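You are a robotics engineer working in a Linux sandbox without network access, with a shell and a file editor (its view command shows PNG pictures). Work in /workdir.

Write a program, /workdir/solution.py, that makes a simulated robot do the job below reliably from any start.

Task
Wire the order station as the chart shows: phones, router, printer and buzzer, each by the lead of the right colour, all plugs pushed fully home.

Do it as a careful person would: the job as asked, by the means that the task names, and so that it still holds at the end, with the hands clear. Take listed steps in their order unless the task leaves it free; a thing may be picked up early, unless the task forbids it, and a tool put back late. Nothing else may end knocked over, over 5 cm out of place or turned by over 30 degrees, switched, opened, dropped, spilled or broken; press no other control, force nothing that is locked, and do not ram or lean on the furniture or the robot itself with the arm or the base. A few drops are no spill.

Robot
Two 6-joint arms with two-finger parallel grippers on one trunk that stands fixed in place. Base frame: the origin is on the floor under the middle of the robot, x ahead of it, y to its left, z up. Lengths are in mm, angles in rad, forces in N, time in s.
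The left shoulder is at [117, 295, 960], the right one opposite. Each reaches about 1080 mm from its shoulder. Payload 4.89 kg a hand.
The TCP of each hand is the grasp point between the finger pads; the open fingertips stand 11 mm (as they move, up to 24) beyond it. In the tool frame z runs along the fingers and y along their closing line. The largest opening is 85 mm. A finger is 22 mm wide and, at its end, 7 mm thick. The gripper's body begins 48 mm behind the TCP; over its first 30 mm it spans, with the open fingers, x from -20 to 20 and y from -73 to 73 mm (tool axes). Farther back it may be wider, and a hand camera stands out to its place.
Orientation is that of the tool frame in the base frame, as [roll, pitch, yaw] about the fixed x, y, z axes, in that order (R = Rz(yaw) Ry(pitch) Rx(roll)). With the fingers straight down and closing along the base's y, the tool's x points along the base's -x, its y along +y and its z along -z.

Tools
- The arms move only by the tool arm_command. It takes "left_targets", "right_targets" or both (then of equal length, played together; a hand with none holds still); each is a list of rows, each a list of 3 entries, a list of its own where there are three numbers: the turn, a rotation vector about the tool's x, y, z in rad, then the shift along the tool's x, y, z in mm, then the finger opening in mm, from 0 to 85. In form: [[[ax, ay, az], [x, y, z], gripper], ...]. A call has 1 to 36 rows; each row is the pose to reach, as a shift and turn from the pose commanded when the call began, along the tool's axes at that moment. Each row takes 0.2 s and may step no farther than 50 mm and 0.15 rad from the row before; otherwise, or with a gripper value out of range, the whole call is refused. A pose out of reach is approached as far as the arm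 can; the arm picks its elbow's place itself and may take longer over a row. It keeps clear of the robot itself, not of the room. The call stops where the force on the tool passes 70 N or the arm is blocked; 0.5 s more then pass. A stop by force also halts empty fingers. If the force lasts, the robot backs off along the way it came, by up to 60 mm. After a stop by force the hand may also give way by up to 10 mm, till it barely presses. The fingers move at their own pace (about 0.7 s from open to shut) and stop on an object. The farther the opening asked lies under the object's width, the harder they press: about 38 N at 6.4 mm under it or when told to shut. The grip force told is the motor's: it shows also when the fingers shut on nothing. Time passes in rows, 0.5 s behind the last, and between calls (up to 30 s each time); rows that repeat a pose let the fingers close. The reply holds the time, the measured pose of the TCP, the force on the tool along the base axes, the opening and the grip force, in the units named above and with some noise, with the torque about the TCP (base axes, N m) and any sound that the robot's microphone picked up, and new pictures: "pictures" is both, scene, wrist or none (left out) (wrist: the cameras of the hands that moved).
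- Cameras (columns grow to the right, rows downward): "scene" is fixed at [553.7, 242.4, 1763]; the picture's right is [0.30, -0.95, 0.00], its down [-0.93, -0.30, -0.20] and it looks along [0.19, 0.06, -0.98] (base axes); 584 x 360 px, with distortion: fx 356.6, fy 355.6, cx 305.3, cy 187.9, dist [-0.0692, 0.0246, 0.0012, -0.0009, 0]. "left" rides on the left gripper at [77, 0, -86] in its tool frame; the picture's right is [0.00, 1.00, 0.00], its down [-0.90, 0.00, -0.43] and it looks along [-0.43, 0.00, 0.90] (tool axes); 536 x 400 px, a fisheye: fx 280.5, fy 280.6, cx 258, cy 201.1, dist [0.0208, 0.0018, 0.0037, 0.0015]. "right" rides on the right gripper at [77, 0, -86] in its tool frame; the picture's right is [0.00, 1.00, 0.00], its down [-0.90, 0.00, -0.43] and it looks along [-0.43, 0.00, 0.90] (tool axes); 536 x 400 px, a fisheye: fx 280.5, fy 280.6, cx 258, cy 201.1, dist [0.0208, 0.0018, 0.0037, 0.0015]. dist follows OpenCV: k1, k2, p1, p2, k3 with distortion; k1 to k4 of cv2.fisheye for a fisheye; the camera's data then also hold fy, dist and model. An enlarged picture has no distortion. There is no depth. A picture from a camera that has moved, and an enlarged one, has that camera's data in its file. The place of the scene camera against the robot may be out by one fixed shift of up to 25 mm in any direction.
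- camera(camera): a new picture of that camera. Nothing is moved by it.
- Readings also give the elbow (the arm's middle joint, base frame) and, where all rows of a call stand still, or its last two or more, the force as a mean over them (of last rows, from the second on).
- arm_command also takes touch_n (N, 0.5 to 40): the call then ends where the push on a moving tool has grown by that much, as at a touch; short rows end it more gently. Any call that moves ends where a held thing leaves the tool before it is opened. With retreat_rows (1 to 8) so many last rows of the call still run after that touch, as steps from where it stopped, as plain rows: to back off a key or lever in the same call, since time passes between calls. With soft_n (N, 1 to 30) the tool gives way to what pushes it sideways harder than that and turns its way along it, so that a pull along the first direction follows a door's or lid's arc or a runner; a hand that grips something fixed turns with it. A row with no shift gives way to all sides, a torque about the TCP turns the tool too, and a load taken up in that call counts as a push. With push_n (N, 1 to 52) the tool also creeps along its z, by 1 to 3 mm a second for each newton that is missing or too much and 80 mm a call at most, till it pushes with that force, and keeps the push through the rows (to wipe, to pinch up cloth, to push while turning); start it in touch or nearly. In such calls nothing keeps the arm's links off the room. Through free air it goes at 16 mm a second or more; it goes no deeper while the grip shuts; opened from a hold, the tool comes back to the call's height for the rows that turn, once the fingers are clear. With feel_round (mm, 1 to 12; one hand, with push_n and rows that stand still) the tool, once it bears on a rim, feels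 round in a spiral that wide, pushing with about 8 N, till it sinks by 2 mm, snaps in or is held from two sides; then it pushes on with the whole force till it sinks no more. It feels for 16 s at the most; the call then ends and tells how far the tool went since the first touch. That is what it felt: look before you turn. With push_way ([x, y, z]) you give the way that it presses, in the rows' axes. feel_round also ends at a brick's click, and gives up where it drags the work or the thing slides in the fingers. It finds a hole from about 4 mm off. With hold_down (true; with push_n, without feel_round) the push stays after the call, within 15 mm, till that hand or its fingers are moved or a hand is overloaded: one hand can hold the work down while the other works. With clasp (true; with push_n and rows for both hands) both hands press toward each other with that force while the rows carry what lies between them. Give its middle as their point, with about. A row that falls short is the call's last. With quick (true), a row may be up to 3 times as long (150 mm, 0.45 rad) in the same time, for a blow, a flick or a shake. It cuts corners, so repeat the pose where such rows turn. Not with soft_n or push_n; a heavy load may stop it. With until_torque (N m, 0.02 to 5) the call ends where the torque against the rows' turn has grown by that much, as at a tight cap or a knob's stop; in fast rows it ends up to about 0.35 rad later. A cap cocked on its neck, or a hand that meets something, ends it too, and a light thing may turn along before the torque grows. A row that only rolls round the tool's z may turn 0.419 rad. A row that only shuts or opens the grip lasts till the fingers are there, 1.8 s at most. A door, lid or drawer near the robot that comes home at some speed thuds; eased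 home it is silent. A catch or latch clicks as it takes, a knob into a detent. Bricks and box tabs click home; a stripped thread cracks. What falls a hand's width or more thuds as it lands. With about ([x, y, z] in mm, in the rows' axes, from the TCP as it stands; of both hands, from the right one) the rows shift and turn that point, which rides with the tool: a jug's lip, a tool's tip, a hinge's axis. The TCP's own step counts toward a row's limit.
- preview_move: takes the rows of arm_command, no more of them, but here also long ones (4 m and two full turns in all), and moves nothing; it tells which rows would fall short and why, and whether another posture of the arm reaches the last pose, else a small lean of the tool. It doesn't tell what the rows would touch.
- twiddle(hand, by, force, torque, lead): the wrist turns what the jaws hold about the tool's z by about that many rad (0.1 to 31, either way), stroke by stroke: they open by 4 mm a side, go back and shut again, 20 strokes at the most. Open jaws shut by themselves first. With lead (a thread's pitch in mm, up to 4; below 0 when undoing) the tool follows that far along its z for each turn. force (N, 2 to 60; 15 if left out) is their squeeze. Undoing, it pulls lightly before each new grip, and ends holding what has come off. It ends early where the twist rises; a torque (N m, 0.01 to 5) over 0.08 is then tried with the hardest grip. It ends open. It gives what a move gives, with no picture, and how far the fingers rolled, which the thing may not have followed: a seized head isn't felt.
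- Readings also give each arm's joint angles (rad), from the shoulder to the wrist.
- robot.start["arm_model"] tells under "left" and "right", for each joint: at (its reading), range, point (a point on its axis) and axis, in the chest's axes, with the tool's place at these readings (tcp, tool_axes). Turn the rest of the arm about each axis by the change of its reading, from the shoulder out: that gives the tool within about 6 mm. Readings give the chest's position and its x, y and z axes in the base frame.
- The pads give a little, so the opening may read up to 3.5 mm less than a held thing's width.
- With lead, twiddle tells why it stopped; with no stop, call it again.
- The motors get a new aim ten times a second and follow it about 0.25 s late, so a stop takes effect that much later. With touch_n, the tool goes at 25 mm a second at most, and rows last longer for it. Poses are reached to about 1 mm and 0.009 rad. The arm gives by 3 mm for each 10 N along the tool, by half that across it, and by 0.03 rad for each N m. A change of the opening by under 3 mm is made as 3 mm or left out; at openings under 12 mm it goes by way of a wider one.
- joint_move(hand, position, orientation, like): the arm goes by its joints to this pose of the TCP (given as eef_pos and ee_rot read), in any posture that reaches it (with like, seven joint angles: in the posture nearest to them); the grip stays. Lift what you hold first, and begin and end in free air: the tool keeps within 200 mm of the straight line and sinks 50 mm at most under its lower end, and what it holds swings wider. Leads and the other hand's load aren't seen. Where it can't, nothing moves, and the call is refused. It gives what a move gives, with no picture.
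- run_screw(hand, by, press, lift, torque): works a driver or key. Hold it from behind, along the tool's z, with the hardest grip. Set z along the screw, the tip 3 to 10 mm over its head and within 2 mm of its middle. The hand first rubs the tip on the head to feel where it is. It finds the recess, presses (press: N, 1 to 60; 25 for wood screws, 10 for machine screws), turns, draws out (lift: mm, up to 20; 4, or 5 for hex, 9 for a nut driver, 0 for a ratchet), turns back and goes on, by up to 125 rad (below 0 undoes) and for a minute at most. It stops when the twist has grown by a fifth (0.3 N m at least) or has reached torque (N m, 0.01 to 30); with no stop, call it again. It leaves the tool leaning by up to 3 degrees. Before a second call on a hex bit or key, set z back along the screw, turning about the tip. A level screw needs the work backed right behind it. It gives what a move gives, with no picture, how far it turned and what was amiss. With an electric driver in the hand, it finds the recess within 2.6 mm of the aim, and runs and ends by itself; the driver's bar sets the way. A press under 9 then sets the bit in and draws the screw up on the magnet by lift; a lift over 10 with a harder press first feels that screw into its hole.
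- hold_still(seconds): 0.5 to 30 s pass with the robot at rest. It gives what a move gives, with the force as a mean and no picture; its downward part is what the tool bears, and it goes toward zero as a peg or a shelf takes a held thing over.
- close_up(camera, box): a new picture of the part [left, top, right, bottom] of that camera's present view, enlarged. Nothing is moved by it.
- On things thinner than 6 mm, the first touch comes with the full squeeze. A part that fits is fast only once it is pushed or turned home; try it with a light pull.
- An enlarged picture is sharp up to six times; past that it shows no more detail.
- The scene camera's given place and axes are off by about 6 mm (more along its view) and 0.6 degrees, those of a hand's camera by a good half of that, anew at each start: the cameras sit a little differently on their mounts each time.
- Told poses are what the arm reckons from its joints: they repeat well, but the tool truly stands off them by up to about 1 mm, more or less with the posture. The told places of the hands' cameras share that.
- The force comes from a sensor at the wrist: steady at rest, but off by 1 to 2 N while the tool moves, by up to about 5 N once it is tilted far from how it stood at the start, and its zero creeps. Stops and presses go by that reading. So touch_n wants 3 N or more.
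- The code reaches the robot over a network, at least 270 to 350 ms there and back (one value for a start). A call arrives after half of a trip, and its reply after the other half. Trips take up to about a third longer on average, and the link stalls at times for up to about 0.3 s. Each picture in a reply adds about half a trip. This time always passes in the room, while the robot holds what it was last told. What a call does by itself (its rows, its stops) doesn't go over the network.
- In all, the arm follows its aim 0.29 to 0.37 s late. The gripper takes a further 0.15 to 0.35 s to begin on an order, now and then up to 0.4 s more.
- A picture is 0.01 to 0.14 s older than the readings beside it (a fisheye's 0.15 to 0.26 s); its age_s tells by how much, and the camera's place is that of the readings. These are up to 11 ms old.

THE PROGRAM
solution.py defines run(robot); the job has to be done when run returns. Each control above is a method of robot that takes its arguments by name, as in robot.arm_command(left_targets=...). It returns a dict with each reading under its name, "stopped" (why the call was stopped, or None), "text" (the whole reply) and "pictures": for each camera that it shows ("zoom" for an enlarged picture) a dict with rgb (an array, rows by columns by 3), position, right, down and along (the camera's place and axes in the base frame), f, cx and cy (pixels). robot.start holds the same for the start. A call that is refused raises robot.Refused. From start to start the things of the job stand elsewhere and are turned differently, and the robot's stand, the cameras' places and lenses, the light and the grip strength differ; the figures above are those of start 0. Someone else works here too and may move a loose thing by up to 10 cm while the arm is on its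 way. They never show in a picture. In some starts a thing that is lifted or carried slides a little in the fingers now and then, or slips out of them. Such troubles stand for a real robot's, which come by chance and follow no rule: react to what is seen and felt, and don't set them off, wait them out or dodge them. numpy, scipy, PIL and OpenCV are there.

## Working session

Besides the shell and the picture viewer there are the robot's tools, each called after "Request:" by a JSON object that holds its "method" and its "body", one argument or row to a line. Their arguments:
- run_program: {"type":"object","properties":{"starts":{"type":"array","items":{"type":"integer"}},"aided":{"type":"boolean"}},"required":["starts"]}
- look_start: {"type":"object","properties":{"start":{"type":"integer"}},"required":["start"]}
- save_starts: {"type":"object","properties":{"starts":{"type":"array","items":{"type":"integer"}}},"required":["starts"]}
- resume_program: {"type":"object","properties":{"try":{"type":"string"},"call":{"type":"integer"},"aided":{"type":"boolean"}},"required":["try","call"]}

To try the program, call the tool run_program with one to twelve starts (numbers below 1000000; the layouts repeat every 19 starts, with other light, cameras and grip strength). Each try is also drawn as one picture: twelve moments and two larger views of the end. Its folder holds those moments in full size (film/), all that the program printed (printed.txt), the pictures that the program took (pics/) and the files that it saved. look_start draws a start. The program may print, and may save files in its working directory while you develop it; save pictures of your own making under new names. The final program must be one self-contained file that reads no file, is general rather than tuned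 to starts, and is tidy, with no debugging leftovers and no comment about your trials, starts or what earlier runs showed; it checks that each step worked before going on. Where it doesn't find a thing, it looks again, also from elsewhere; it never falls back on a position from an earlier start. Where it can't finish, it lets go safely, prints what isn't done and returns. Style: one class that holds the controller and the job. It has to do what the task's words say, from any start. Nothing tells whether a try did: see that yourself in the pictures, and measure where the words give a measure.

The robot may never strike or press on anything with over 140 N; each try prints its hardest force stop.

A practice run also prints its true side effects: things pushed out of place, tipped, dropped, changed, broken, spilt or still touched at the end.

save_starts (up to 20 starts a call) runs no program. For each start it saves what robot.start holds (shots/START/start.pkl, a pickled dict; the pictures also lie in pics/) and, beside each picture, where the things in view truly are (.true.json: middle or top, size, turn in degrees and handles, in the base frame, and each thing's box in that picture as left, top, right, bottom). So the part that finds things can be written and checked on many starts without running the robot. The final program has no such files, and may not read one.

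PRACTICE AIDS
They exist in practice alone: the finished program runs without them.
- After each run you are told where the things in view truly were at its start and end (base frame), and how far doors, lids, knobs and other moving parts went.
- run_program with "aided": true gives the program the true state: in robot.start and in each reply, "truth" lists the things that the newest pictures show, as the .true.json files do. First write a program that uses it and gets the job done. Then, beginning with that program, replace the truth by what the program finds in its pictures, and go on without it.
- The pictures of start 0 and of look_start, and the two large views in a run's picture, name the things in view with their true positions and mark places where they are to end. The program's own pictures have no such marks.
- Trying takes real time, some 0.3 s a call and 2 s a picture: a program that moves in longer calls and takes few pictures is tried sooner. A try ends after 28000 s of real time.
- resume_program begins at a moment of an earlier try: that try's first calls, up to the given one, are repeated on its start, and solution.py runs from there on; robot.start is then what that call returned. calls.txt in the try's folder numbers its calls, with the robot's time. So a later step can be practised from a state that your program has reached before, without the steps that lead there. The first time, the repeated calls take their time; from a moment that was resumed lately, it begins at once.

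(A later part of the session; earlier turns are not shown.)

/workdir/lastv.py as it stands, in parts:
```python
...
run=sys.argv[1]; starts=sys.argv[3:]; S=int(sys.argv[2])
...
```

View /workdir/v/a.png

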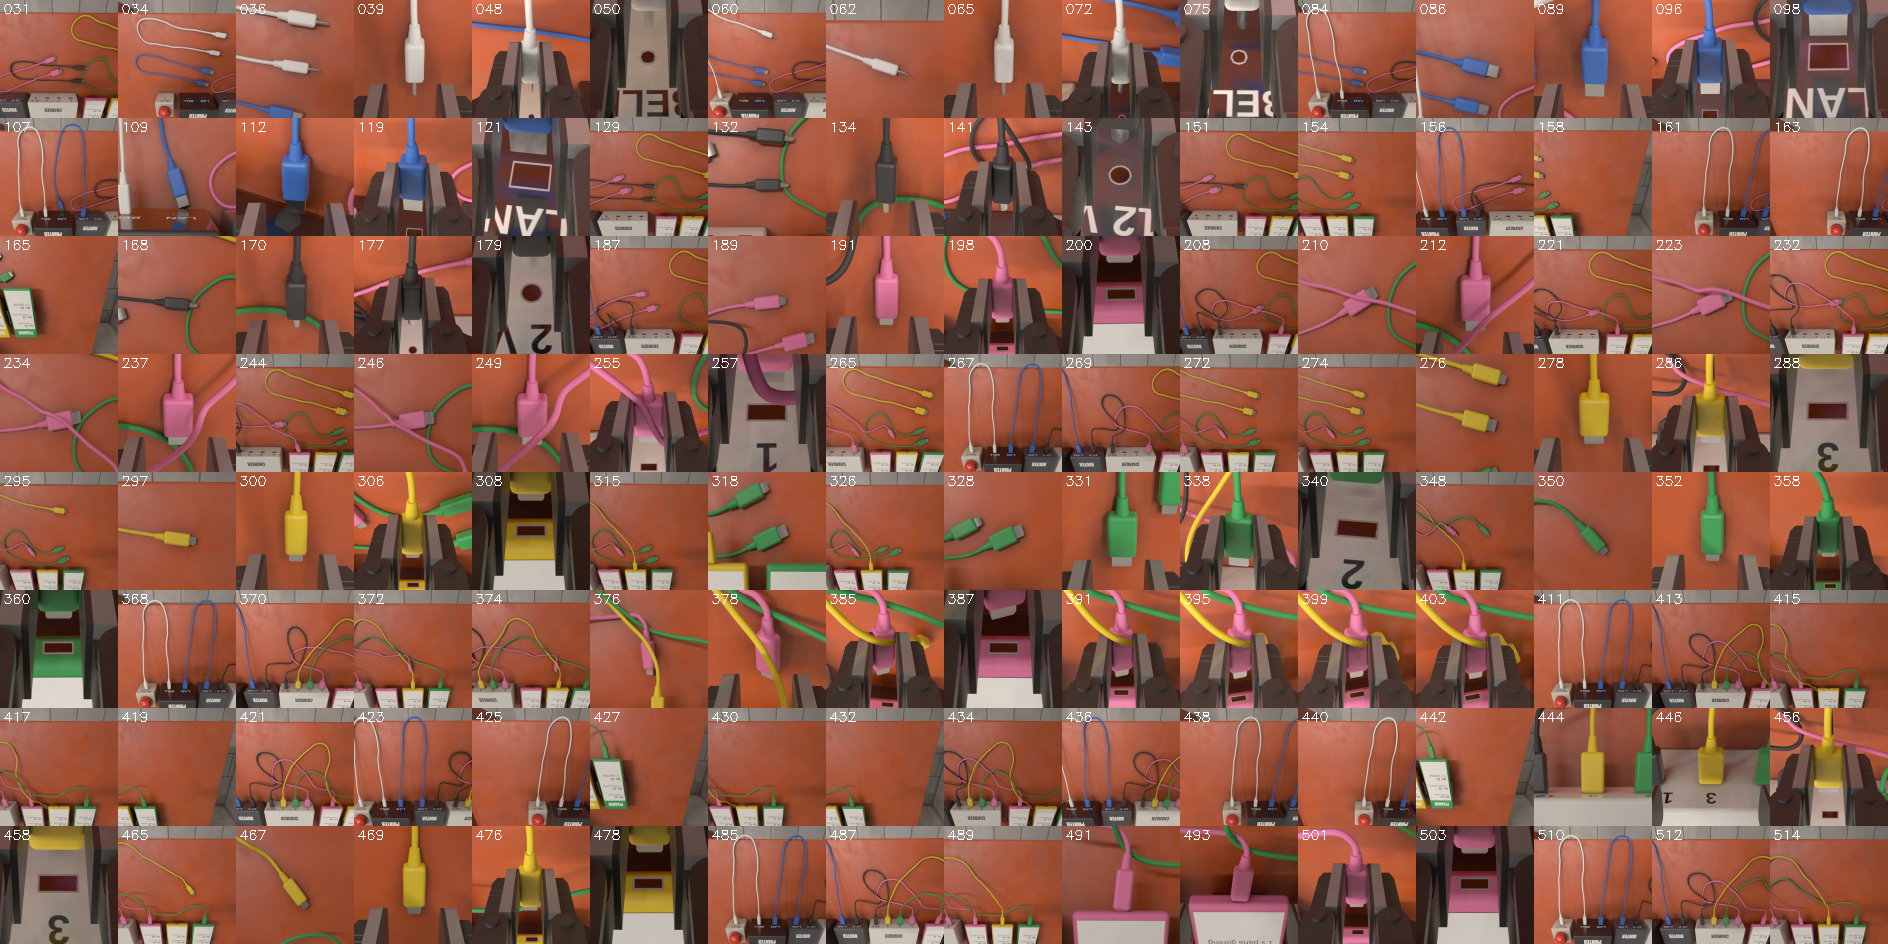

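```bash
cd /workdir && python3 - <<'E'
import cv2,glob,numpy as np
def load(run,n,S=470):
    f=glob.glob(f'runs/{run}/pics/{n:03d}_zoom.png')[0]
    im=cv2.imread(f); im=(255*(im/255.)**0.75).astype(np.uint8)
    im=cv2.resize(im,(S,S),interpolation=cv2.INTER_AREA)
    cv2.putText(im,f'{run[9:]}:{n}',(3,18),0,0.6,(255,255,255),2); return im
ns=[244,255,265,269,372,385,413,415,465,489,493,514]
ims=[load('033_start190',n) for n in ns]
cv2.imwrite('v/a.png',np.vstack([np.hstack(ims[i:i+4]) for i in range(0,12,4)]))
a=cv2.imread('runs/033_start100/pics/360_zoom.png'); b=cv2.imread('runs/033_start101/pics/358_zoom.png')
print(a.shape)
H,W=a.shape[:2]
out=[]
for im in (a,b):
    c=im[int(H*0.55):int(H*0.95),int(W*0.15):int(W*0.85)]
    c=(255*(c/255.)**0.7).astype(np.uint8)
    out.append(cv2.resize(c,None,fx=1500/c.shape[1],fy=1500/c.shape[1],interpolation=cv2.INTER_CUBIC))
cv2.imwrite('v/b.png',np.vstack(out))
E
cat lastv.py; wc -l solution.py; grep -n "def " solution.py
```

```text
(536, 536, 3)
import sys,glob,cv2,numpy as np
run=sys.argv[1]; starts=sys.argv[3:]; S=int(sys.argv[2])
rows=[]
for s in starts:
    fs=sorted(glob.glob(f'runs/{run}_start{s}/pics/*_zoom.png'))[-3:]
    ims=[]
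    for f in fs:
        im=cv2.imread(f); im=(255*(im/255.)**0.75).astype(np.uint8)
        im=cv2.resize(im,(S,S),interpolation=cv2.INTER_AREA)[int(S*.38):int(S*.95)].copy()
        cv2.putText(im,s+':'+f.split('/')[-1][:3],(4,18),0,0.6,(255,255,255),2)
        ims.append(im)
    rows.append(np.hstack(ims))
cv2.imwrite('v/a.png',np.vstack(rows))
1532 solution.py
66:def rot(axis, angle):
70:def heading(yaw):
74:def wrap(angle):
78:def view_of(picture):
86:def project(view, points):
105:def sample(image, pixels, outside=0, smooth=True):
112:def grid(*spans):
117:def paints(rgb):
133:def locate_station(views):
137:    def seen(paint, points):
164:def socket_place(name):
168:def hole_pattern(kind, res):
182:def find_holes(view, names, search, play, res=6):
207:def sight_holes(view, names, search):
217:def tool_axes(pose):
222:def hand_pieces(opening):
235:def hand_points(opening):
243:def clearance(points, boxes):
251:def hand_mask(view):
259:def in_sight(view, points, pixels):
281:    def size(self):
286:    def angles(self):
291:    def tip(self):
294:    def shifted(self, by):
299:    def parts(self):
301:        def rod(*ends):
317:def seated_plug(name, out=0.0, yaw=0.0, pitch=0.0):
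324:def outline(view, plug):
348:def edges_near(view, plug, search):
372:def fit_plug(views, guess, spread, search=3.0):
378:        def misses(x):
394:def plan_view(view, xs, ys, height):
402:def spot_plugs(view, colour, middle, radius):
443:def read_plug(views, colour, kinds, spot, yaw):
456:def place_lying(view, plug):
466:def free_counter(view, middle, radius, but=None):
478:def free_spots(view, wish, radius):
488:def better_spots(view, plug):
501:def paint_along(view, colour, points):
506:def trace(view, plug):
520:def crowding(views, plug):
533:    def share(shift, play, low, high=50):
540:def follow(view, plug, rival=None):
551:def covered_length(view, plug, rival):
560:def pose_of(place, axes):
565:def back_off(pose, distance):
570:def in_hand(plug, pose):
576:def in_room(held, pose):
582:def holding(held, tip, yaw=0.0, roll=0.0):
588:def squared(held):
610:    def __init__(self, robot):
637:    def arm_measures(start, hand):
649:    def reading(self, hand):
653:    def to_base(self, hand, pose):
658:    def to_pose(self, hand, place, axes):
663:    def pose(self):
666:    def force(self):
669:    def gap(self):
672:    def posture(self, hand, pose):
683:    def spare_reach(self, hand, pose):
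687:    def obstacles(self):
692:    def room(self, pose, points):
698:    def send(self, targets, **options):
712:    def steps(self, poses, stride):
725:    def move(self, *poses, stride=45.0, opening=None, rest=0, **options):
737:    def travel(self, goal, opening=None, stride=45.0, rest=1):
750:    def park(self):
758:    def workers(self):
760:        def inward(hand):
766:    def use(self, hand):
777:    def corrected(view, mount_error, station):
784:    def look(self, middle, radius):
799:    def vantage(self, hand, target, distance, ways, margin=12.0):
813:    def from_above(self, hand, target, distance, slope=1.5):
819:    def fit_station(self, record):
823:        def misses(x):
837:    def feel_counter(self, near):
850:    def survey(self):
882:    def open_ends(self, colour):
886:    def open_kinds(self, colour):
889:    def overview(self, y, x=-105.0):
907:    def find(self, colour, shift):
922:    def inspect(self, rough, view):
934:    def grasp_options(self, plug, views, exact):
962:    def best_grasp(self, plug, views, name=None, hands=None):
989:    def take(self, plug, views, grasp, name=None):
1022:    def has(self, held):
1025:    def lay_down(self, held, spots, yaw=None, above=0.5):
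1044:    def set_down(self):
1054:    def let_go(self, width):
1061:    def free_hand(self, poses, points, margin):
1067:    def lift_aside(self, plug, views, spots, yaw=None):
1075:    def handy(self, plug, spots):
1080:    def reach_down(self, pose, way):
1090:    def push_aside(self, plug, views, spots):
1109:    def slide_aside(self, plug, views, spots):
1131:    def take_cable(self, plug, view):
1165:    def tug_aside(self, plug, views, spots):
1181:    def ease(self, plug, views, keep_off=(0, 0)):
1194:    def must_cross(self, colour, y, to):
1198:    def swing(self, held, start, end, yaw=0.0):
1209:    def hoist(self, held, name):
1219:    def check_grip(self, held):
1231:    def press(self, held, aim, force):
1239:    def plug_in(self, gripped, name):
1273:    def take_seated(self, name):
1275:        def grip_pose(plug):
1300:    def unplug(self, name):
1313:    def plug_anew(self, name, lean):
1321:    def lay_anew(self, colour):
1332:    def socket_for(self, plug):
1335:    def next_ends(self, colour, found):
1351:    def clear_before(self, name, colour):
1355:        def in_the_way(plugs):
1367:    def secure(self, rough, view, y):
1374:    def work_on(self, rough, view, name, others, woven=False):
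1402:    def wire(self, colour):
1417:    def look_over(self, pair):
1427:    def lying_under(self, pair):
1434:    def lift_over(self, rough, view, start, end):
1444:    def unweave(self, pair):
1467:    def review(self):
1482:    def begin(self):
1497:    def go_round(self):
1512:    def unfinished(self):
1516:    def run(self):
1531:def run(robot):
```

View /workdir/v/a.png

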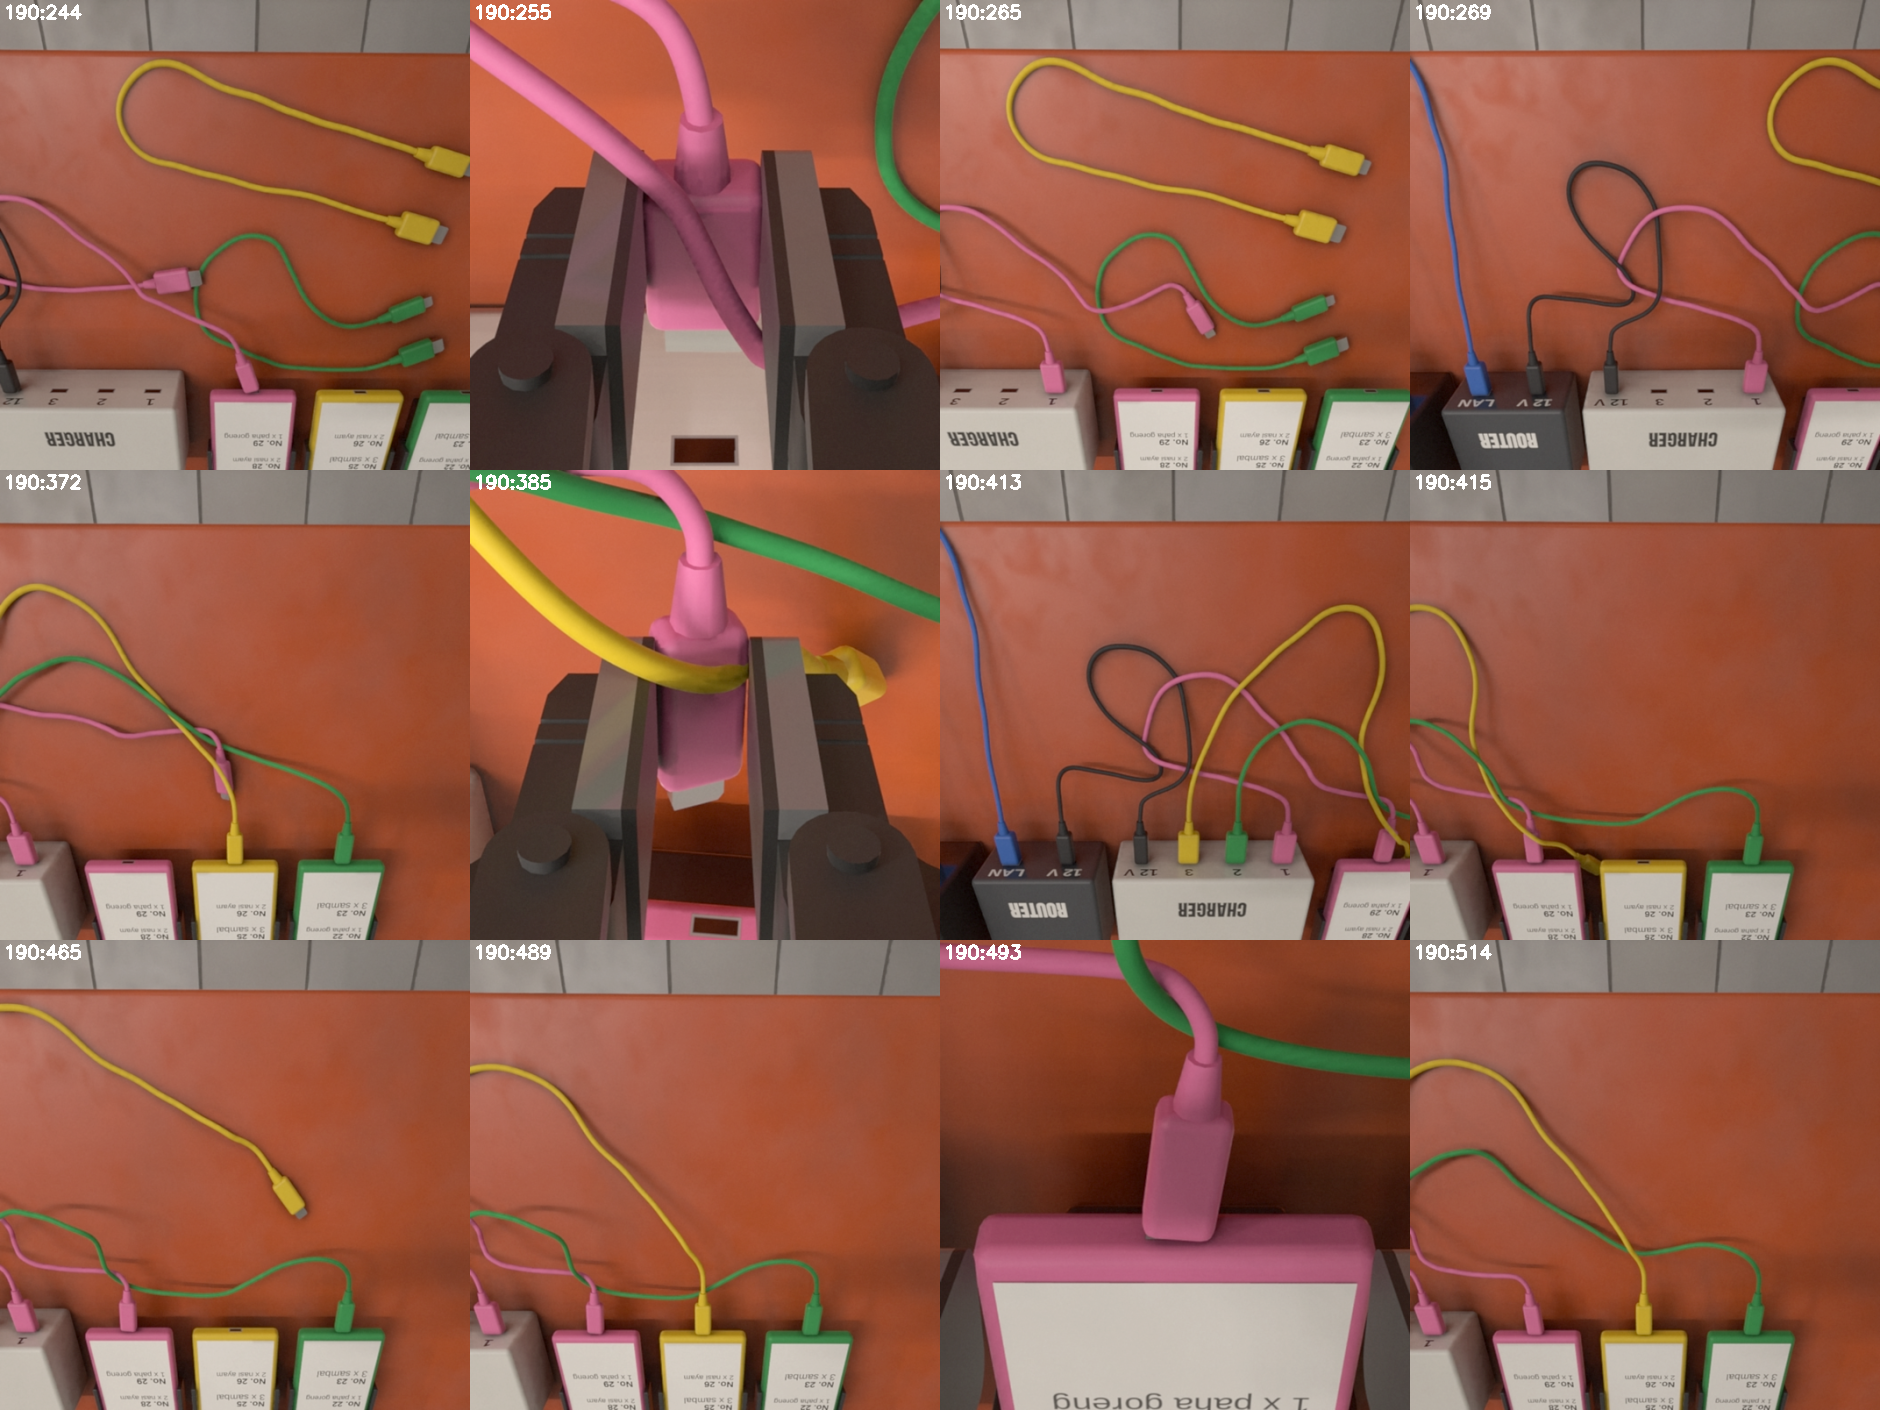

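View /workdir/v/b.png

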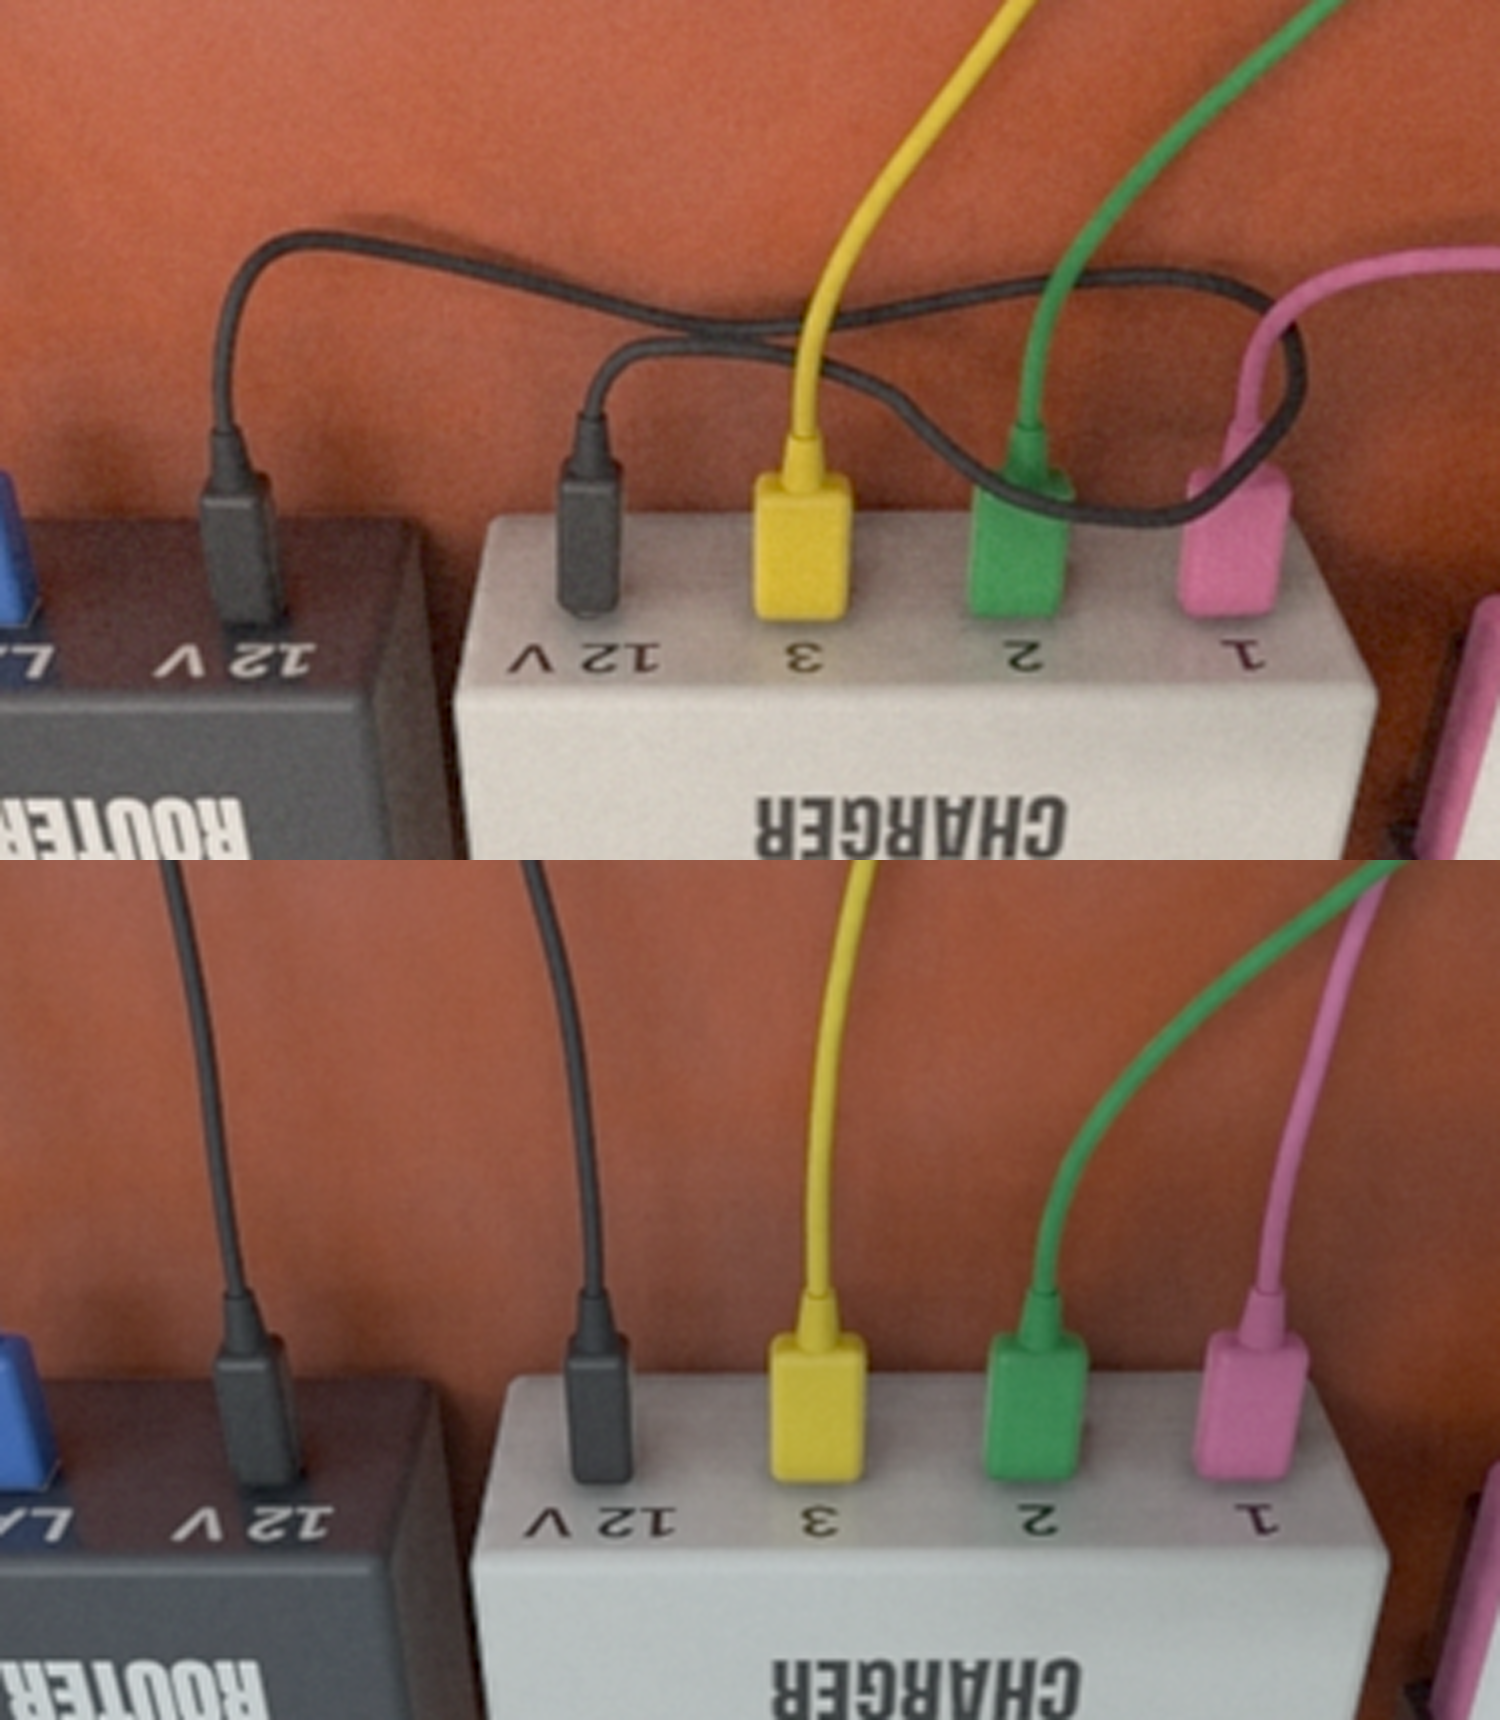

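```bash
cd /workdir && sed -n 1,135p solution.py
```

```text
"""Wires the order station: six leads, twelve plugs, each pushed home and checked.

Lengths are in mm and angles in rad.  The job is planned in the station's frame: its origin lies
on the counter at the foot of the devices' fronts, x runs into the sockets, y along the row to
the left and z up.  A hand's pose is [x, y, z, yaw, lean, tilt], taken at the fingertips: yaw is
the way a held plug points, lean a roll about that way, and tilt lays the hand back from it.
"""
import itertools
from dataclasses import dataclass, replace

import cv2
import numpy as np
from scipy.optimize import least_squares
from scipy.spatial.transform import Rotation

# The chart: each lead's colour, then the sockets of its right and its left end.
CHART = {
    "white": ("buzzer BELL", "printer BELL"),
    "blue": ("printer LAN", "router LAN"),
    "black": ("router 12 V", "charger 12 V"),
    "pink": ("charger 1", "pink phone"),
    "yellow": ("charger 3", "yellow phone"),
    "green": ("charger 2", "green phone"),
}
COLOURS = {name: colour for colour, ends in CHART.items() for name in ends}
# The leads in the order of work; the long runs go across the others, so they come last.
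SHORT_RUNS, LONG_RUNS = ("white", "blue", "black", "pink"), ("yellow", "green")
# Each socket's kind and its place along the row.
SOCKETS = {
    "green phone": ("usb-c", 330.0), "yellow phone": ("usb-c", 238.0), "pink phone": ("usb-c", 146.0),
    "charger 1": ("usb-a", 60.0), "charger 2": ("usb-a", 20.0), "charger 3": ("usb-a", -20.0),
    "charger 12 V": ("barrel", -60.0), "router 12 V": ("barrel", -123.0), "router LAN": ("lan", -171.0),
    "printer LAN": ("lan", -243.0), "printer BELL": ("jack", -297.0), "buzzer BELL": ("jack", -375.0),
}
SOCKET_HEIGHT = 40.0
# Each kind: width and height of the housing; length, width and height of the pin; size of the hole.
KINDS = {
    "usb-a": dict(w=17.0, h=10.0, pin=(9.0, 12.0, 4.5), hole=(13.6, 5.9), round=False),
    "usb-c": dict(w=13.0, h=9.0, pin=(6.5, 8.3, 2.5), hole=(9.8, 3.8), round=False),
    "barrel": dict(w=12.0, h=12.0, pin=(9.0, 5.5, 5.5), hole=(6.8, 6.8), round=True),
    "lan": dict(w=15.0, h=12.0, pin=(11.8, 11.7, 8.0), hole=(13.1, 9.1), round=False),
    "jack": dict(w=11.0, h=11.0, pin=(13.4, 3.5, 3.5), hole=(4.6, 4.6), round=True),
}
HOUSING, BOOT, EDGE = 28.0, 10.0, 2.2   # a housing's length, its boot's length, the radius of its edges
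CABLE = 4.6                             # a cable's thickness
FINGERTIP = 23.6                        # beyond the TCP, with the fingers nearly shut
COUNTER = 740.0                         # a counter's usual height; the search begins there
# The devices as boxes, each by its lowest and its highest corner.
DEVICES = [box for y in (330, 238, 146) for box in (((0, y - 36, 34), (150, y + 36, 46)),
                                                    ((28, y - 30, 0), (150, y + 30, 34)),
                                                    ((55, y - 43, 0), (100, y + 43, 52)))]
DEVICES += [((0, -82, 0), (90, 82, 68)), ((0, -197, 0), (100, -97, 68)), ((85, -197, 0), (105, -97, 190)),
            ((0, -328, 0), (150, -212, 107)), ((30, -320, 0), (150, -220, 160)),
            ((0, -405, 0), (60, -345, 68)), ((8, -397, 0), (52, -353, 112)), ((135, -280, 0), (300, 200, 480))]
SURROUNDS = [((-600, 600, 0), (400, 900, 900)), ((-300, -900, 0), (400, -620, 300))]   # the wall, the high counter

TABLE, GREEN, YELLOW, PINK, BLUE, LIGHT, DARK, OTHER = range(8)
PAINT = dict(green=GREEN, yellow=YELLOW, pink=PINK, blue=BLUE, white=LIGHT, black=DARK)
# Level patches by which the station is known: paint, x from and to, y from and to, z.
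PATCHES = [(paint, 124, 148, y - 34, y + 34, 44) for paint, y in ((GREEN, 330), (YELLOW, 238), (PINK, 146))]
PATCHES += [(LIGHT, 8, 118, y - 31, y + 31, 44) for y in (330, 238, 146)]
PATCHES += [(LIGHT, 2, 88, -80, 80, 66), (DARK, 2, 98, -195, -99, 66), (DARK, 2, 148, -326, -214, 105),
            (LIGHT, 1, 9, -403, -347, 66), (TABLE, -70, -6, -420, 380, 0), (TABLE, 0, 150, 420, 460, 0)]


def rot(axis, angle):
    return Rotation.from_euler(axis, angle).as_matrix()


def heading(yaw):
    return np.array([np.cos(yaw), np.sin(yaw), 0.0])


def wrap(angle):
    return (angle + np.pi) % (2 * np.pi) - np.pi


def view_of(picture):
    """A picture with its camera's place and axes as arrays."""
    view = dict(picture)
    view["position"] = np.array(picture["position"], float)
    view["axes"] = np.array([picture[k] for k in ("right", "down", "along")], float)
    return view


def project(view, points):
    """The pixels at which points show; those behind the camera land far outside the picture."""
    x, y, z = np.moveaxis((np.asarray(points, float) - view["position"]) @ view["axes"].T, -1, 0)
    if view.get("model") == "fisheye":
        r = np.hypot(x, y) + 1e-9
        t = np.arctan2(r, z)
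        scale = t * np.polyval([*view["dist"][::-1], 1.0], t * t) / r
        x, y = x * scale, y * scale
    else:
        x, y = (np.clip(v / np.maximum(z, 1e-3), -20, 20) for v in (x, y))
        if view.get("dist") is not None:
            k1, k2, p1, p2, k3 = view["dist"]
            r2 = np.minimum(x * x + y * y, 2.0)
            scale = np.polyval([k3, k2, k1, 1.0], r2)
            x, y = (x * scale + 2 * p1 * x * y + p2 * (r2 + 2 * x * x),
                    y * scale + 2 * p2 * x * y + p1 * (r2 + 2 * y * y))
    return np.stack([view["cx"] + view["f"] * x, view["cy"] + view.get("fy", view["f"]) * y], -1)


def sample(image, pixels, outside=0, smooth=True):
    """An image's values at a two-dimensional array of pixels."""
    pixels = pixels.astype(np.float32)
    return cv2.remap(image, pixels[..., 0], pixels[..., 1], cv2.INTER_LINEAR if smooth else cv2.INTER_NEAREST,
                     borderValue=outside)


def grid(*spans):
    """All combinations of the given values, one axis of the result for each of them."""
    return np.stack(np.meshgrid(*spans, indexing="ij"), -1).astype(float)


def paints(rgb):
    """Sorts each pixel into the counter's orange, a lead's colour, light, dark or none of these."""
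    soft = cv2.GaussianBlur(rgb.astype(np.float32), (0, 0), 0.7)
    hue, sat, value = cv2.split(cv2.cvtColor(soft, cv2.COLOR_RGB2HSV))
    orange = ((hue < 28) | (hue > 357)) & (sat > 0.36)
    level = np.median(value[orange & (value > 50)]) if (orange & (value > 50)).mean() > 0.02 else 150.0
    out = np.full(hue.shape, OTHER, np.uint8)
    out[orange] = TABLE
    out[(sat < 0.27) & (value > 0.62 * level)] = LIGHT
    out[value < level * np.interp(sat, [0.35, 0.7], [0.55, 0.3])] = DARK
    for paint, low, high, least in ((YELLOW, 31, 66, 0.5), (GREEN, 75, 175, 0.33), (BLUE, 200, 305, 0.35),
                                    (PINK, 305, 353, 0.3)):
        out[(hue > low) & (hue < high) & (sat > least) & (value > (0.4 if paint == PINK else 0.2) * level)] = paint
    return out


def locate_station(views):
    """The station's rough place [x, y, z, yaw] in the base frame."""
    labelled = [(view, paints(view["rgb"])) for view in views]
```

```bash
cd /workdir && sed -n 268,560p solution.py
```

```text
@dataclass
class Plug:
    """A plug: the middle of its housing, and axes along its pin, across it and up."""
    colour: str
    kind: str
    place: np.ndarray
    axes: np.ndarray
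    on_side: bool = False
    fit: float = 0.0

    @property
    def size(self):
        """The housing's width and height as it lies."""
        return (KINDS[self.kind]["w"], KINDS[self.kind]["h"])[::-1 if self.on_side else 1]

    @property
    def angles(self):
        """Yaw, roll and pitch, like a hand's yaw, lean and tilt."""
        return Rotation.from_matrix(self.axes).as_euler("ZXY") * [1, 1, -1]

    @property
    def tip(self):
        return self.place + self.axes[:, 0] * (HOUSING / 2 + KINDS[self.kind]["pin"][0])

    def shifted(self, by):
        """The plug shifted along and turned about its own axes."""
        return replace(self, place=self.place + self.axes @ by[:3],
                       axes=self.axes @ Rotation.from_rotvec(by[3:]).as_matrix())

    def parts(self):
        """Points that span the housing, the boot, the pin and the start of the cable, in the plug's axes."""
        def rod(*ends):
            turn = np.arange(16) * np.pi / 8
            return np.array([(x, r * np.cos(a), r * np.sin(a)) for x, r in ends for a in turn])

        eighth = np.array([way for way in itertools.product(range(5), repeat=3) if sum(way) == 4], float)
        eighth = EDGE * eighth / np.linalg.norm(eighth, axis=1, keepdims=True)
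        signs = grid(*[(-1, 1)] * 3).reshape(-1, 1, 3)
        housing = (signs * (np.array([HOUSING, *self.size]) / 2 - EDGE + eighth)).reshape(-1, 3)
        length, *across = KINDS[self.kind]["pin"]
        w, h = np.array(across[::-1] if self.on_side else across) / 2
        end = HOUSING / 2
        pin = rod((end, w), (end + length, w)) if KINDS[self.kind]["round"] else \
            grid((end, end + length), (-w, w), h).reshape(-1, 3)   # its top alone: the flanks mirror the counter
        return housing, rod((-end, 3.9), (-end - BOOT, 2.8)), pin, rod((1 - end - BOOT, 2.2), (-end - BOOT - 8, 2.6))


def seated_plug(name, out=0.0, yaw=0.0, pitch=0.0):
    """A plug as it sits in a socket: home, or drawn out by some way and levered about the socket's mouth."""
    kind, axes = SOCKETS[name][0], rot("ZY", [yaw, -pitch])
    out += (abs(yaw) * KINDS[kind]["w"] + abs(pitch) * KINDS[kind]["h"]) / 2
    return Plug(COLOURS[name], kind, socket_place(name) - (HOUSING / 2 + out) * axes[:, 0], axes)


def outline(view, plug):
    """Points of the plug's outline in a view: where on the plug, the way out in the picture, which part."""
    parts = plug.parts()
    pixels = [project(view, plug.place + part @ plug.axes.T).astype(np.float32) for part in parts]
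    hulls = [cv2.convexHull(p, returnPoints=False)[:, 0] for p in pixels]
    per_mm = view["f"] / np.linalg.norm(plug.place - view["position"])
    from_behind = (view["position"] - plug.place) @ plug.axes[:, 0] < HOUSING / 2
    found = []
    for k in range(3):
        ring = np.r_[hulls[k], hulls[k][:1]]
        sides = np.diff(pixels[k][ring], axis=0)
        run = np.r_[0, np.cumsum(np.linalg.norm(sides, axis=1))]
        for at in np.arange(0.3, run[-1] - 0.01, 0.7 * per_mm):
            i = np.searchsorted(run, at) - 1
            share = (at - run[i]) / (run[i + 1] - run[i])
            pixel = (pixels[k][ring[i]] + share * sides[i]).tolist()
            others = [j for j in range(4) if j != k and not (k == 0 and j == 2 and from_behind)]
            if all(cv2.pointPolygonTest(pixels[j][hulls[j]], pixel, True) < -0.4 * per_mm for j in others):
                found.append([*(parts[k][ring[i]] * (1 - share) + parts[k][ring[i + 1]] * share),
                              *(sides[i, ::-1] * [1, -1] / (run[i + 1] - run[i])), k])
    found = np.array(found)
    return found[:, :3], found[:, 3:5], found[:, 5], per_mm


def edges_near(view, plug, search):
    """Pairs the outline's points with the edges that the picture shows within search of them."""
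    points, normals, part, per_mm = outline(view, plug)
    places = plug.place + points @ plug.axes.T
    pixels = project(view, places)
    seen = in_sight(view, places[:, None], (pixels + 1.2 * per_mm * normals)[:, None])[:, 0]
    if KINDS[plug.kind]["round"]:   # a round pin's flanks mirror the counter, so only its end counts
        ahead = project(view, plug.tip) - project(view, plug.place)
        seen &= (part != 2) | (normals @ ahead > 0.9 * np.linalg.norm(ahead))
    step, span = 0.1, 7
    offsets = np.arange(-round(search / step) - span, round(search / step) + span + 1) * step
    lines = pixels[:, None] + normals[:, None] * offsets[:, None] * per_mm
    labels = sample(view["paints"], lines, OTHER, smooth=False)
    inside = np.where(part[:, None] == 2, labels != TABLE, labels == PAINT[plug.colour]).astype(np.float32)
    drop = cv2.filter2D(inside, -1, np.sign(np.arange(span, -span - 1, -1.0))[None] / span, borderType=cv2.BORDER_REPLICATE)
    best = (drop - 0.15 * abs(offsets) / search)[:, span:-span].argmax(1) + span
    change = (np.gradient(np.sqrt(sample(view["rgb"].astype(np.float32), lines) + 8), axis=1) ** 2).sum(2)
    weight = change * np.exp(-0.5 * ((offsets - offsets[best, None]) / (1.5 / per_mm + 0.1)) ** 2) + 1e-12
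    shift = (weight @ offsets) / weight.sum(1)
    clear = seen & (drop[np.arange(len(best)), best] > 0.6)
    return (points[clear], normals[clear], (pixels + normals * shift[:, None] * per_mm)[clear], per_mm,
            np.where(part[clear] == 2, 0.5, 1.0), np.where(part[seen] == 2, 0.5, 1.0).sum())


def fit_plug(views, guess, spread, search=3.0):
    """The plug moved from a guess, whose errors spread as given, until its outline fits the views."""
    by, spread = np.zeros(6), np.array(spread, float)
    for reach in (search, search * 0.7, max(search * 0.4, 0.9), 0.9, 0.7):
        pairs = [(view, *edges_near(view, guess.shifted(by), reach)) for view in views]

        def misses(x):
            plug = guess.shifted(x)
            return np.concatenate([((project(view, plug.place + points @ plug.axes.T) - edges) * normals).sum(1) / per_mm
                                   for view, points, normals, edges, per_mm, _, _ in pairs])

        worth = np.concatenate([pair[5] for pair in pairs])
        for _ in range(4):
            miss = misses(by)
            slope = np.stack([(misses(by + 1e-4 * unit) - miss) / 1e-4 for unit in np.eye(6)], 1)
            weight = worth / (1 + (miss / (0.35 * reach)) ** 2) ** 2 / 0.35 ** 2
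            by -= np.linalg.solve(slope.T @ (slope * weight[:, None]) + np.diag(spread ** -2),
                                  slope.T @ (miss * weight) + by / spread ** 2)
    agreement = worth @ np.exp(-0.5 * (misses(by) / 0.35) ** 2) / max(sum(pair[6] for pair in pairs), 20)
    return replace(guess.shifted(by), fit=agreement - 0.004 * ((by / spread) ** 2).sum())


def plan_view(view, xs, ys, height):
    """The paints that a view shows on a level plane, OTHER where it is hidden, and where it is in sight."""
    points = grid(xs, ys, height)[:, :, 0]
    pixels = project(view, points)
    seen = in_sight(view, points, pixels)
    return np.where(seen, sample(view["paints"], pixels, OTHER, smooth=False), OTHER), seen


def spot_plugs(view, colour, middle, radius):
    """Rough places of the plugs of one colour that lie on the counter within radius of a point."""
    xs, ys = (np.arange(-radius - 30, radius + 30.5) + v for v in middle[:2])
    labels, _ = plan_view(view, xs, ys, 6.0)
    floor = cv2.morphologyEx((labels != TABLE).astype(np.uint8), cv2.MORPH_OPEN, np.ones((41, 41), np.uint8)) > 0
    floor &= (xs < -150)[:, None] | (abs(ys) > 500)
    paint = ((labels == PAINT[colour]) & ~floor).astype(np.float32)
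    solid = cv2.blur(paint, (7, 7)) > 0.85
    solid &= cv2.blur((labels == TABLE).astype(np.float32), (45, 45)) > 0.25
    solid[(xs > 0)[:, None] & (ys > -405) & (ys < 366)] = False
    cells, found = np.argwhere(solid[30:-30, 30:-30]) + 30, []
    if not len(cells):
        return found
    window = grid(*[np.arange(-30, 31)] * 2)
    patches = np.lib.stride_tricks.sliding_window_view(paint, (61, 61))[cells[:, 0] - 30, cells[:, 1] - 30]
    yaws, patterns = np.arange(0, 2 * np.pi, np.pi / 18), []
    for yaw in yaws:
        along, across = np.moveaxis(window @ rot("z", yaw)[:2, :2], -1, 0)
        across = abs(across)
        zones = [(1.0, (abs(along) < 13) & (across < 5)), (0.35, (abs(along + 21) < 7) & (across < 2.2)),
                 (-0.6, (abs(along) < 14) & (abs(across - 13) < 2)), (-0.2, (abs(along - 22) < 6) & (across < 3)),
                 (-0.4, (abs(abs(along) - 20) < 4) & (abs(across - 7.5) < 2.5))]
        patterns.append(sum(weight * zone / zone.sum() for weight, zone in zones).ravel())
    scores = patches.reshape(len(cells), -1) @ np.array(patterns, np.float32).T
    while scores.max() > 0.75 and len(found) < 4:
        cell, turn = np.unravel_index(scores.argmax(), scores.shape)
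        near = np.linalg.norm(cells - cells[cell], axis=1)
        top = (scores[:, turn] > scores.max() - 0.03) & (near < 6)
        i, j = cells[top].mean(0)
        found.append((np.array([xs[0] + i, ys[0] + j]), yaws[turn]))
        offset = (cells - [i, j]) @ rot("z", yaws[turn])[:2, :2]
        scores[(abs(offset[:, 0]) < 24) & (abs(offset[:, 1]) < 10)] = 0
    return found


# How far a plug may be from a first guess, along and about its own axes.
LYING = (3.0, 3.0, 0.5, 0.04, 0.04, 0.15)
SEATED = (4.0, 1.5, 0.3, 0.03, 0.03, 0.15)
ASKEW = (3.0, 1.5, 1.5, 0.05, 0.1, 0.1)


def read_plug(views, colour, kinds, spot, yaw):
    """The best fitting plug at a rough place, of any of the kinds, flat or on its side."""
    tries = []
    for kind in kinds:
        for on_side in (False, True)[:1 if KINDS[kind]["round"] else 2]:
            for turn in (0, np.pi):
                plug = Plug(colour, kind, np.zeros(3), rot("z", yaw + turn), on_side)
                plug.place = np.array([*spot, plug.size[1] / 2])
                plug = fit_plug(views, plug, LYING)
                tries.append(replace(plug, fit=plug.fit - 0.04 * on_side))
    return max(tries, key=lambda plug: plug.fit)


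def place_lying(view, plug):
    """A plug's exact place in a close view: flat on the counter, unless the view shows it propped up."""
    free = fit_plug([view], plug, (1.8, 2.5, 3.0, 0.15, 0.1, 0.1), 4.0)
    _, roll, pitch = free.angles
    if free.place[2] - free.size[1] / 2 > 2.2 or abs(roll) > 0.14 or abs(pitch) > 0.12:
        return free
    flat = replace(plug, place=np.r_[free.place[:2], free.size[1] / 2], axes=rot("z", free.angles[0]))
    return fit_plug([view], flat, (3, 3, 0.25, 0.03, 0.02, 0.1))


def free_counter(view, middle, radius, but=None):
    """A function that tells how far points round a middle lie from all that isn't bare counter, but for one plug."""
    xs, ys = (np.arange(-radius, radius + 0.5, 2.0) + v for v in middle[:2])
    bare = plan_view(view, xs, ys, 3.0)[0] == TABLE
    if but is not None:
        own = (grid(xs, ys, 0)[:, :, 0] - but.place) @ rot("z", but.angles[0])
        bare |= (abs(own[..., 0] + 10) < 42) & (abs(own[..., 1]) < but.size[0] / 2 + 4)
    bare = cv2.morphologyEx(bare.astype(np.uint8), cv2.MORPH_OPEN, np.ones((2, 2), np.uint8))
    free = 2.0 * cv2.distanceTransform(np.pad(bare, 1), cv2.DIST_L2, 3)[1:-1, 1:-1]
    return lambda points: sample(free, (points[None, :, 1::-1] - [ys[0], xs[0]]) / 2)[0]


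def free_spots(view, wish, radius):
    """Places on the counter round a wished one, those with most bare counter about them first."""
    steps = np.arange(-radius, radius + 0.5, 4.0)
    places = wish * [1, 1, 0] + grid(steps, steps, 0).reshape(-1, 3)
    away = np.linalg.norm((places - wish)[:, :2], axis=1)
    cost = away / 12 - np.minimum(free_counter(view, wish, radius + 50)(places), 32)
    fair = (away < radius) & (abs(places[:, 0] + 132) < 48)
    return places[fair][np.argsort(cost[fair])]


def better_spots(view, plug):
    """Places to slide a plug to, the best first: near, not backward, and with bare counter there and on the way."""
    free, ahead = free_counter(view, plug.place, 140, plug), heading(plug.angles[0])
    shifts = grid(*[np.arange(-100, 101, 5.0)] * 2, 0).reshape(-1, 3)
    length, places = np.linalg.norm(shifts, axis=1), plug.place + shifts
    there = np.mean([np.maximum(plug.size[0] / 2 + 16 - free(places + k * ahead), 0) for k in (-14, 0, 14)], 0)
    way = np.mean([np.maximum(plug.size[0] / 2 + 3 - free(plug.place + k * shifts), 0) for k in (0.2, 0.4, 0.6, 0.8)], 0)
    cost = length / 30 + np.maximum(-shifts @ ahead, 0) / 20 + there / 4 + way / 2 \
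        + np.maximum(abs(places[:, 0] + 112) - 40, 0) / 25
    fair = (length > 17) & (length < 101) & (places[:, 0] > -185)
    return places[fair][np.argsort(cost[fair])]


def paint_along(view, colour, points):
    """For each row of points, the share that shows a lead's colour."""
    return sample(cv2.blur((view["paints"] == PAINT[colour]).astype(np.float32), (3, 3)), project(view, points)).mean(1)


def trace(view, plug):
    """The course of the cable behind a plug as it shows on the counter: rows of x, y and yaw, 5 mm apart."""
    path = [np.r_[(plug.place - (HOUSING / 2 + BOOT) * plug.axes[:, 0])[:2], plug.angles[0] + np.pi]]
    kinks, bends = grid(np.linspace(-0.4, 0.4, 9), np.linspace(-0.04, 0.04, 9)).reshape(-1, 2).T
    while len(path) < 36:
        yaws = path[-1][2] + kinks[:, None] + bends[:, None] * np.arange(0, 30, 2.5)
        points = [*path[-1][:2], CABLE / 2] + 2.5 * np.cumsum(np.stack([np.cos(yaws), np.sin(yaws), 0 * yaws], -1), 1)
        score = paint_along(view, plug.colour, points) - 0.3 * abs(kinks) - 2 * abs(bends)
        if score.max() < 0.2:
            break
        path.append(np.r_[points[score.argmax(), 1, :2], yaws[score.argmax(), 2]])


def crowding(views, plug):
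    """A function that tells which share of the fingers' way down beside a plug leads may take up."""
    along, out, levels = np.arange(-56, 56.5, 2), np.arange(2, 14, 1.5), np.arange(2.0, 48, 4)
    across = np.r_[out + plug.size[0] / 2, -out - plug.size[0] / 2]
    points = plug.place * [1, 1, 0] + grid(along, across, levels).reshape(len(along), -1, 3) @ rot("z", plug.angles[0]).T
    bare, shown = np.zeros(points.shape[:-1], bool), np.zeros(points.shape[:-1], bool)
    for view in views:
        pixels = project(view, points)
        seen = in_sight(view, points, pixels)
        bare |= seen & (sample(view["paints"], pixels, OTHER, smooth=False) == TABLE)
        shown |= seen
    taken = (shown & ~bare).reshape(len(along), len(across), len(levels))

    def share(shift, play, low, high=50):
        part = taken[abs(along - shift) <= 12.5][:, np.tile(out < play + 9, 2)]
        return part[..., (levels > low) & (levels < high)].any(2).mean()

    return share


def follow(view, plug, rival=None):
    """The places at which a lead shows, followed from one of its plugs till a rival lead lies across it."""
    xs, ys = (np.arange(-350, 351) + v for v in plug.place[:2])
    labels, _ = plan_view(view, xs, ys, CABLE)
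    own = cv2.medianBlur((labels == PAINT[plug.colour]).astype(np.uint8), 3) & (labels == PAINT[plug.colour])
    passable = labels != PAINT.get(rival, -1)
    bridged = cv2.dilate(own, np.ones((21, 21), np.uint8)) & (labels != TABLE) & (labels != OTHER) & passable
    parts = cv2.connectedComponents(cv2.dilate(bridged, np.ones((3, 3), np.uint8)) & passable)[1]
    return np.r_[[plug.place[:2]], grid(xs, ys)[(own > 0) & (parts == parts[347:354, 347:354].max())]]


def covered_length(view, plug, rival):
    """How much of a lead shows beyond the first place, from one of its plugs, where a rival lies across it."""
    return (len(follow(view, plug)) - len(follow(view, plug, rival))) / CABLE


UP = np.array([0, 0, 1.0, 0, 0, 0])
UPRIGHT = np.diag([-1.0, 1.0, -1.0])   # the tool's axes with the fingers straight down


def pose_of(place, axes):
```

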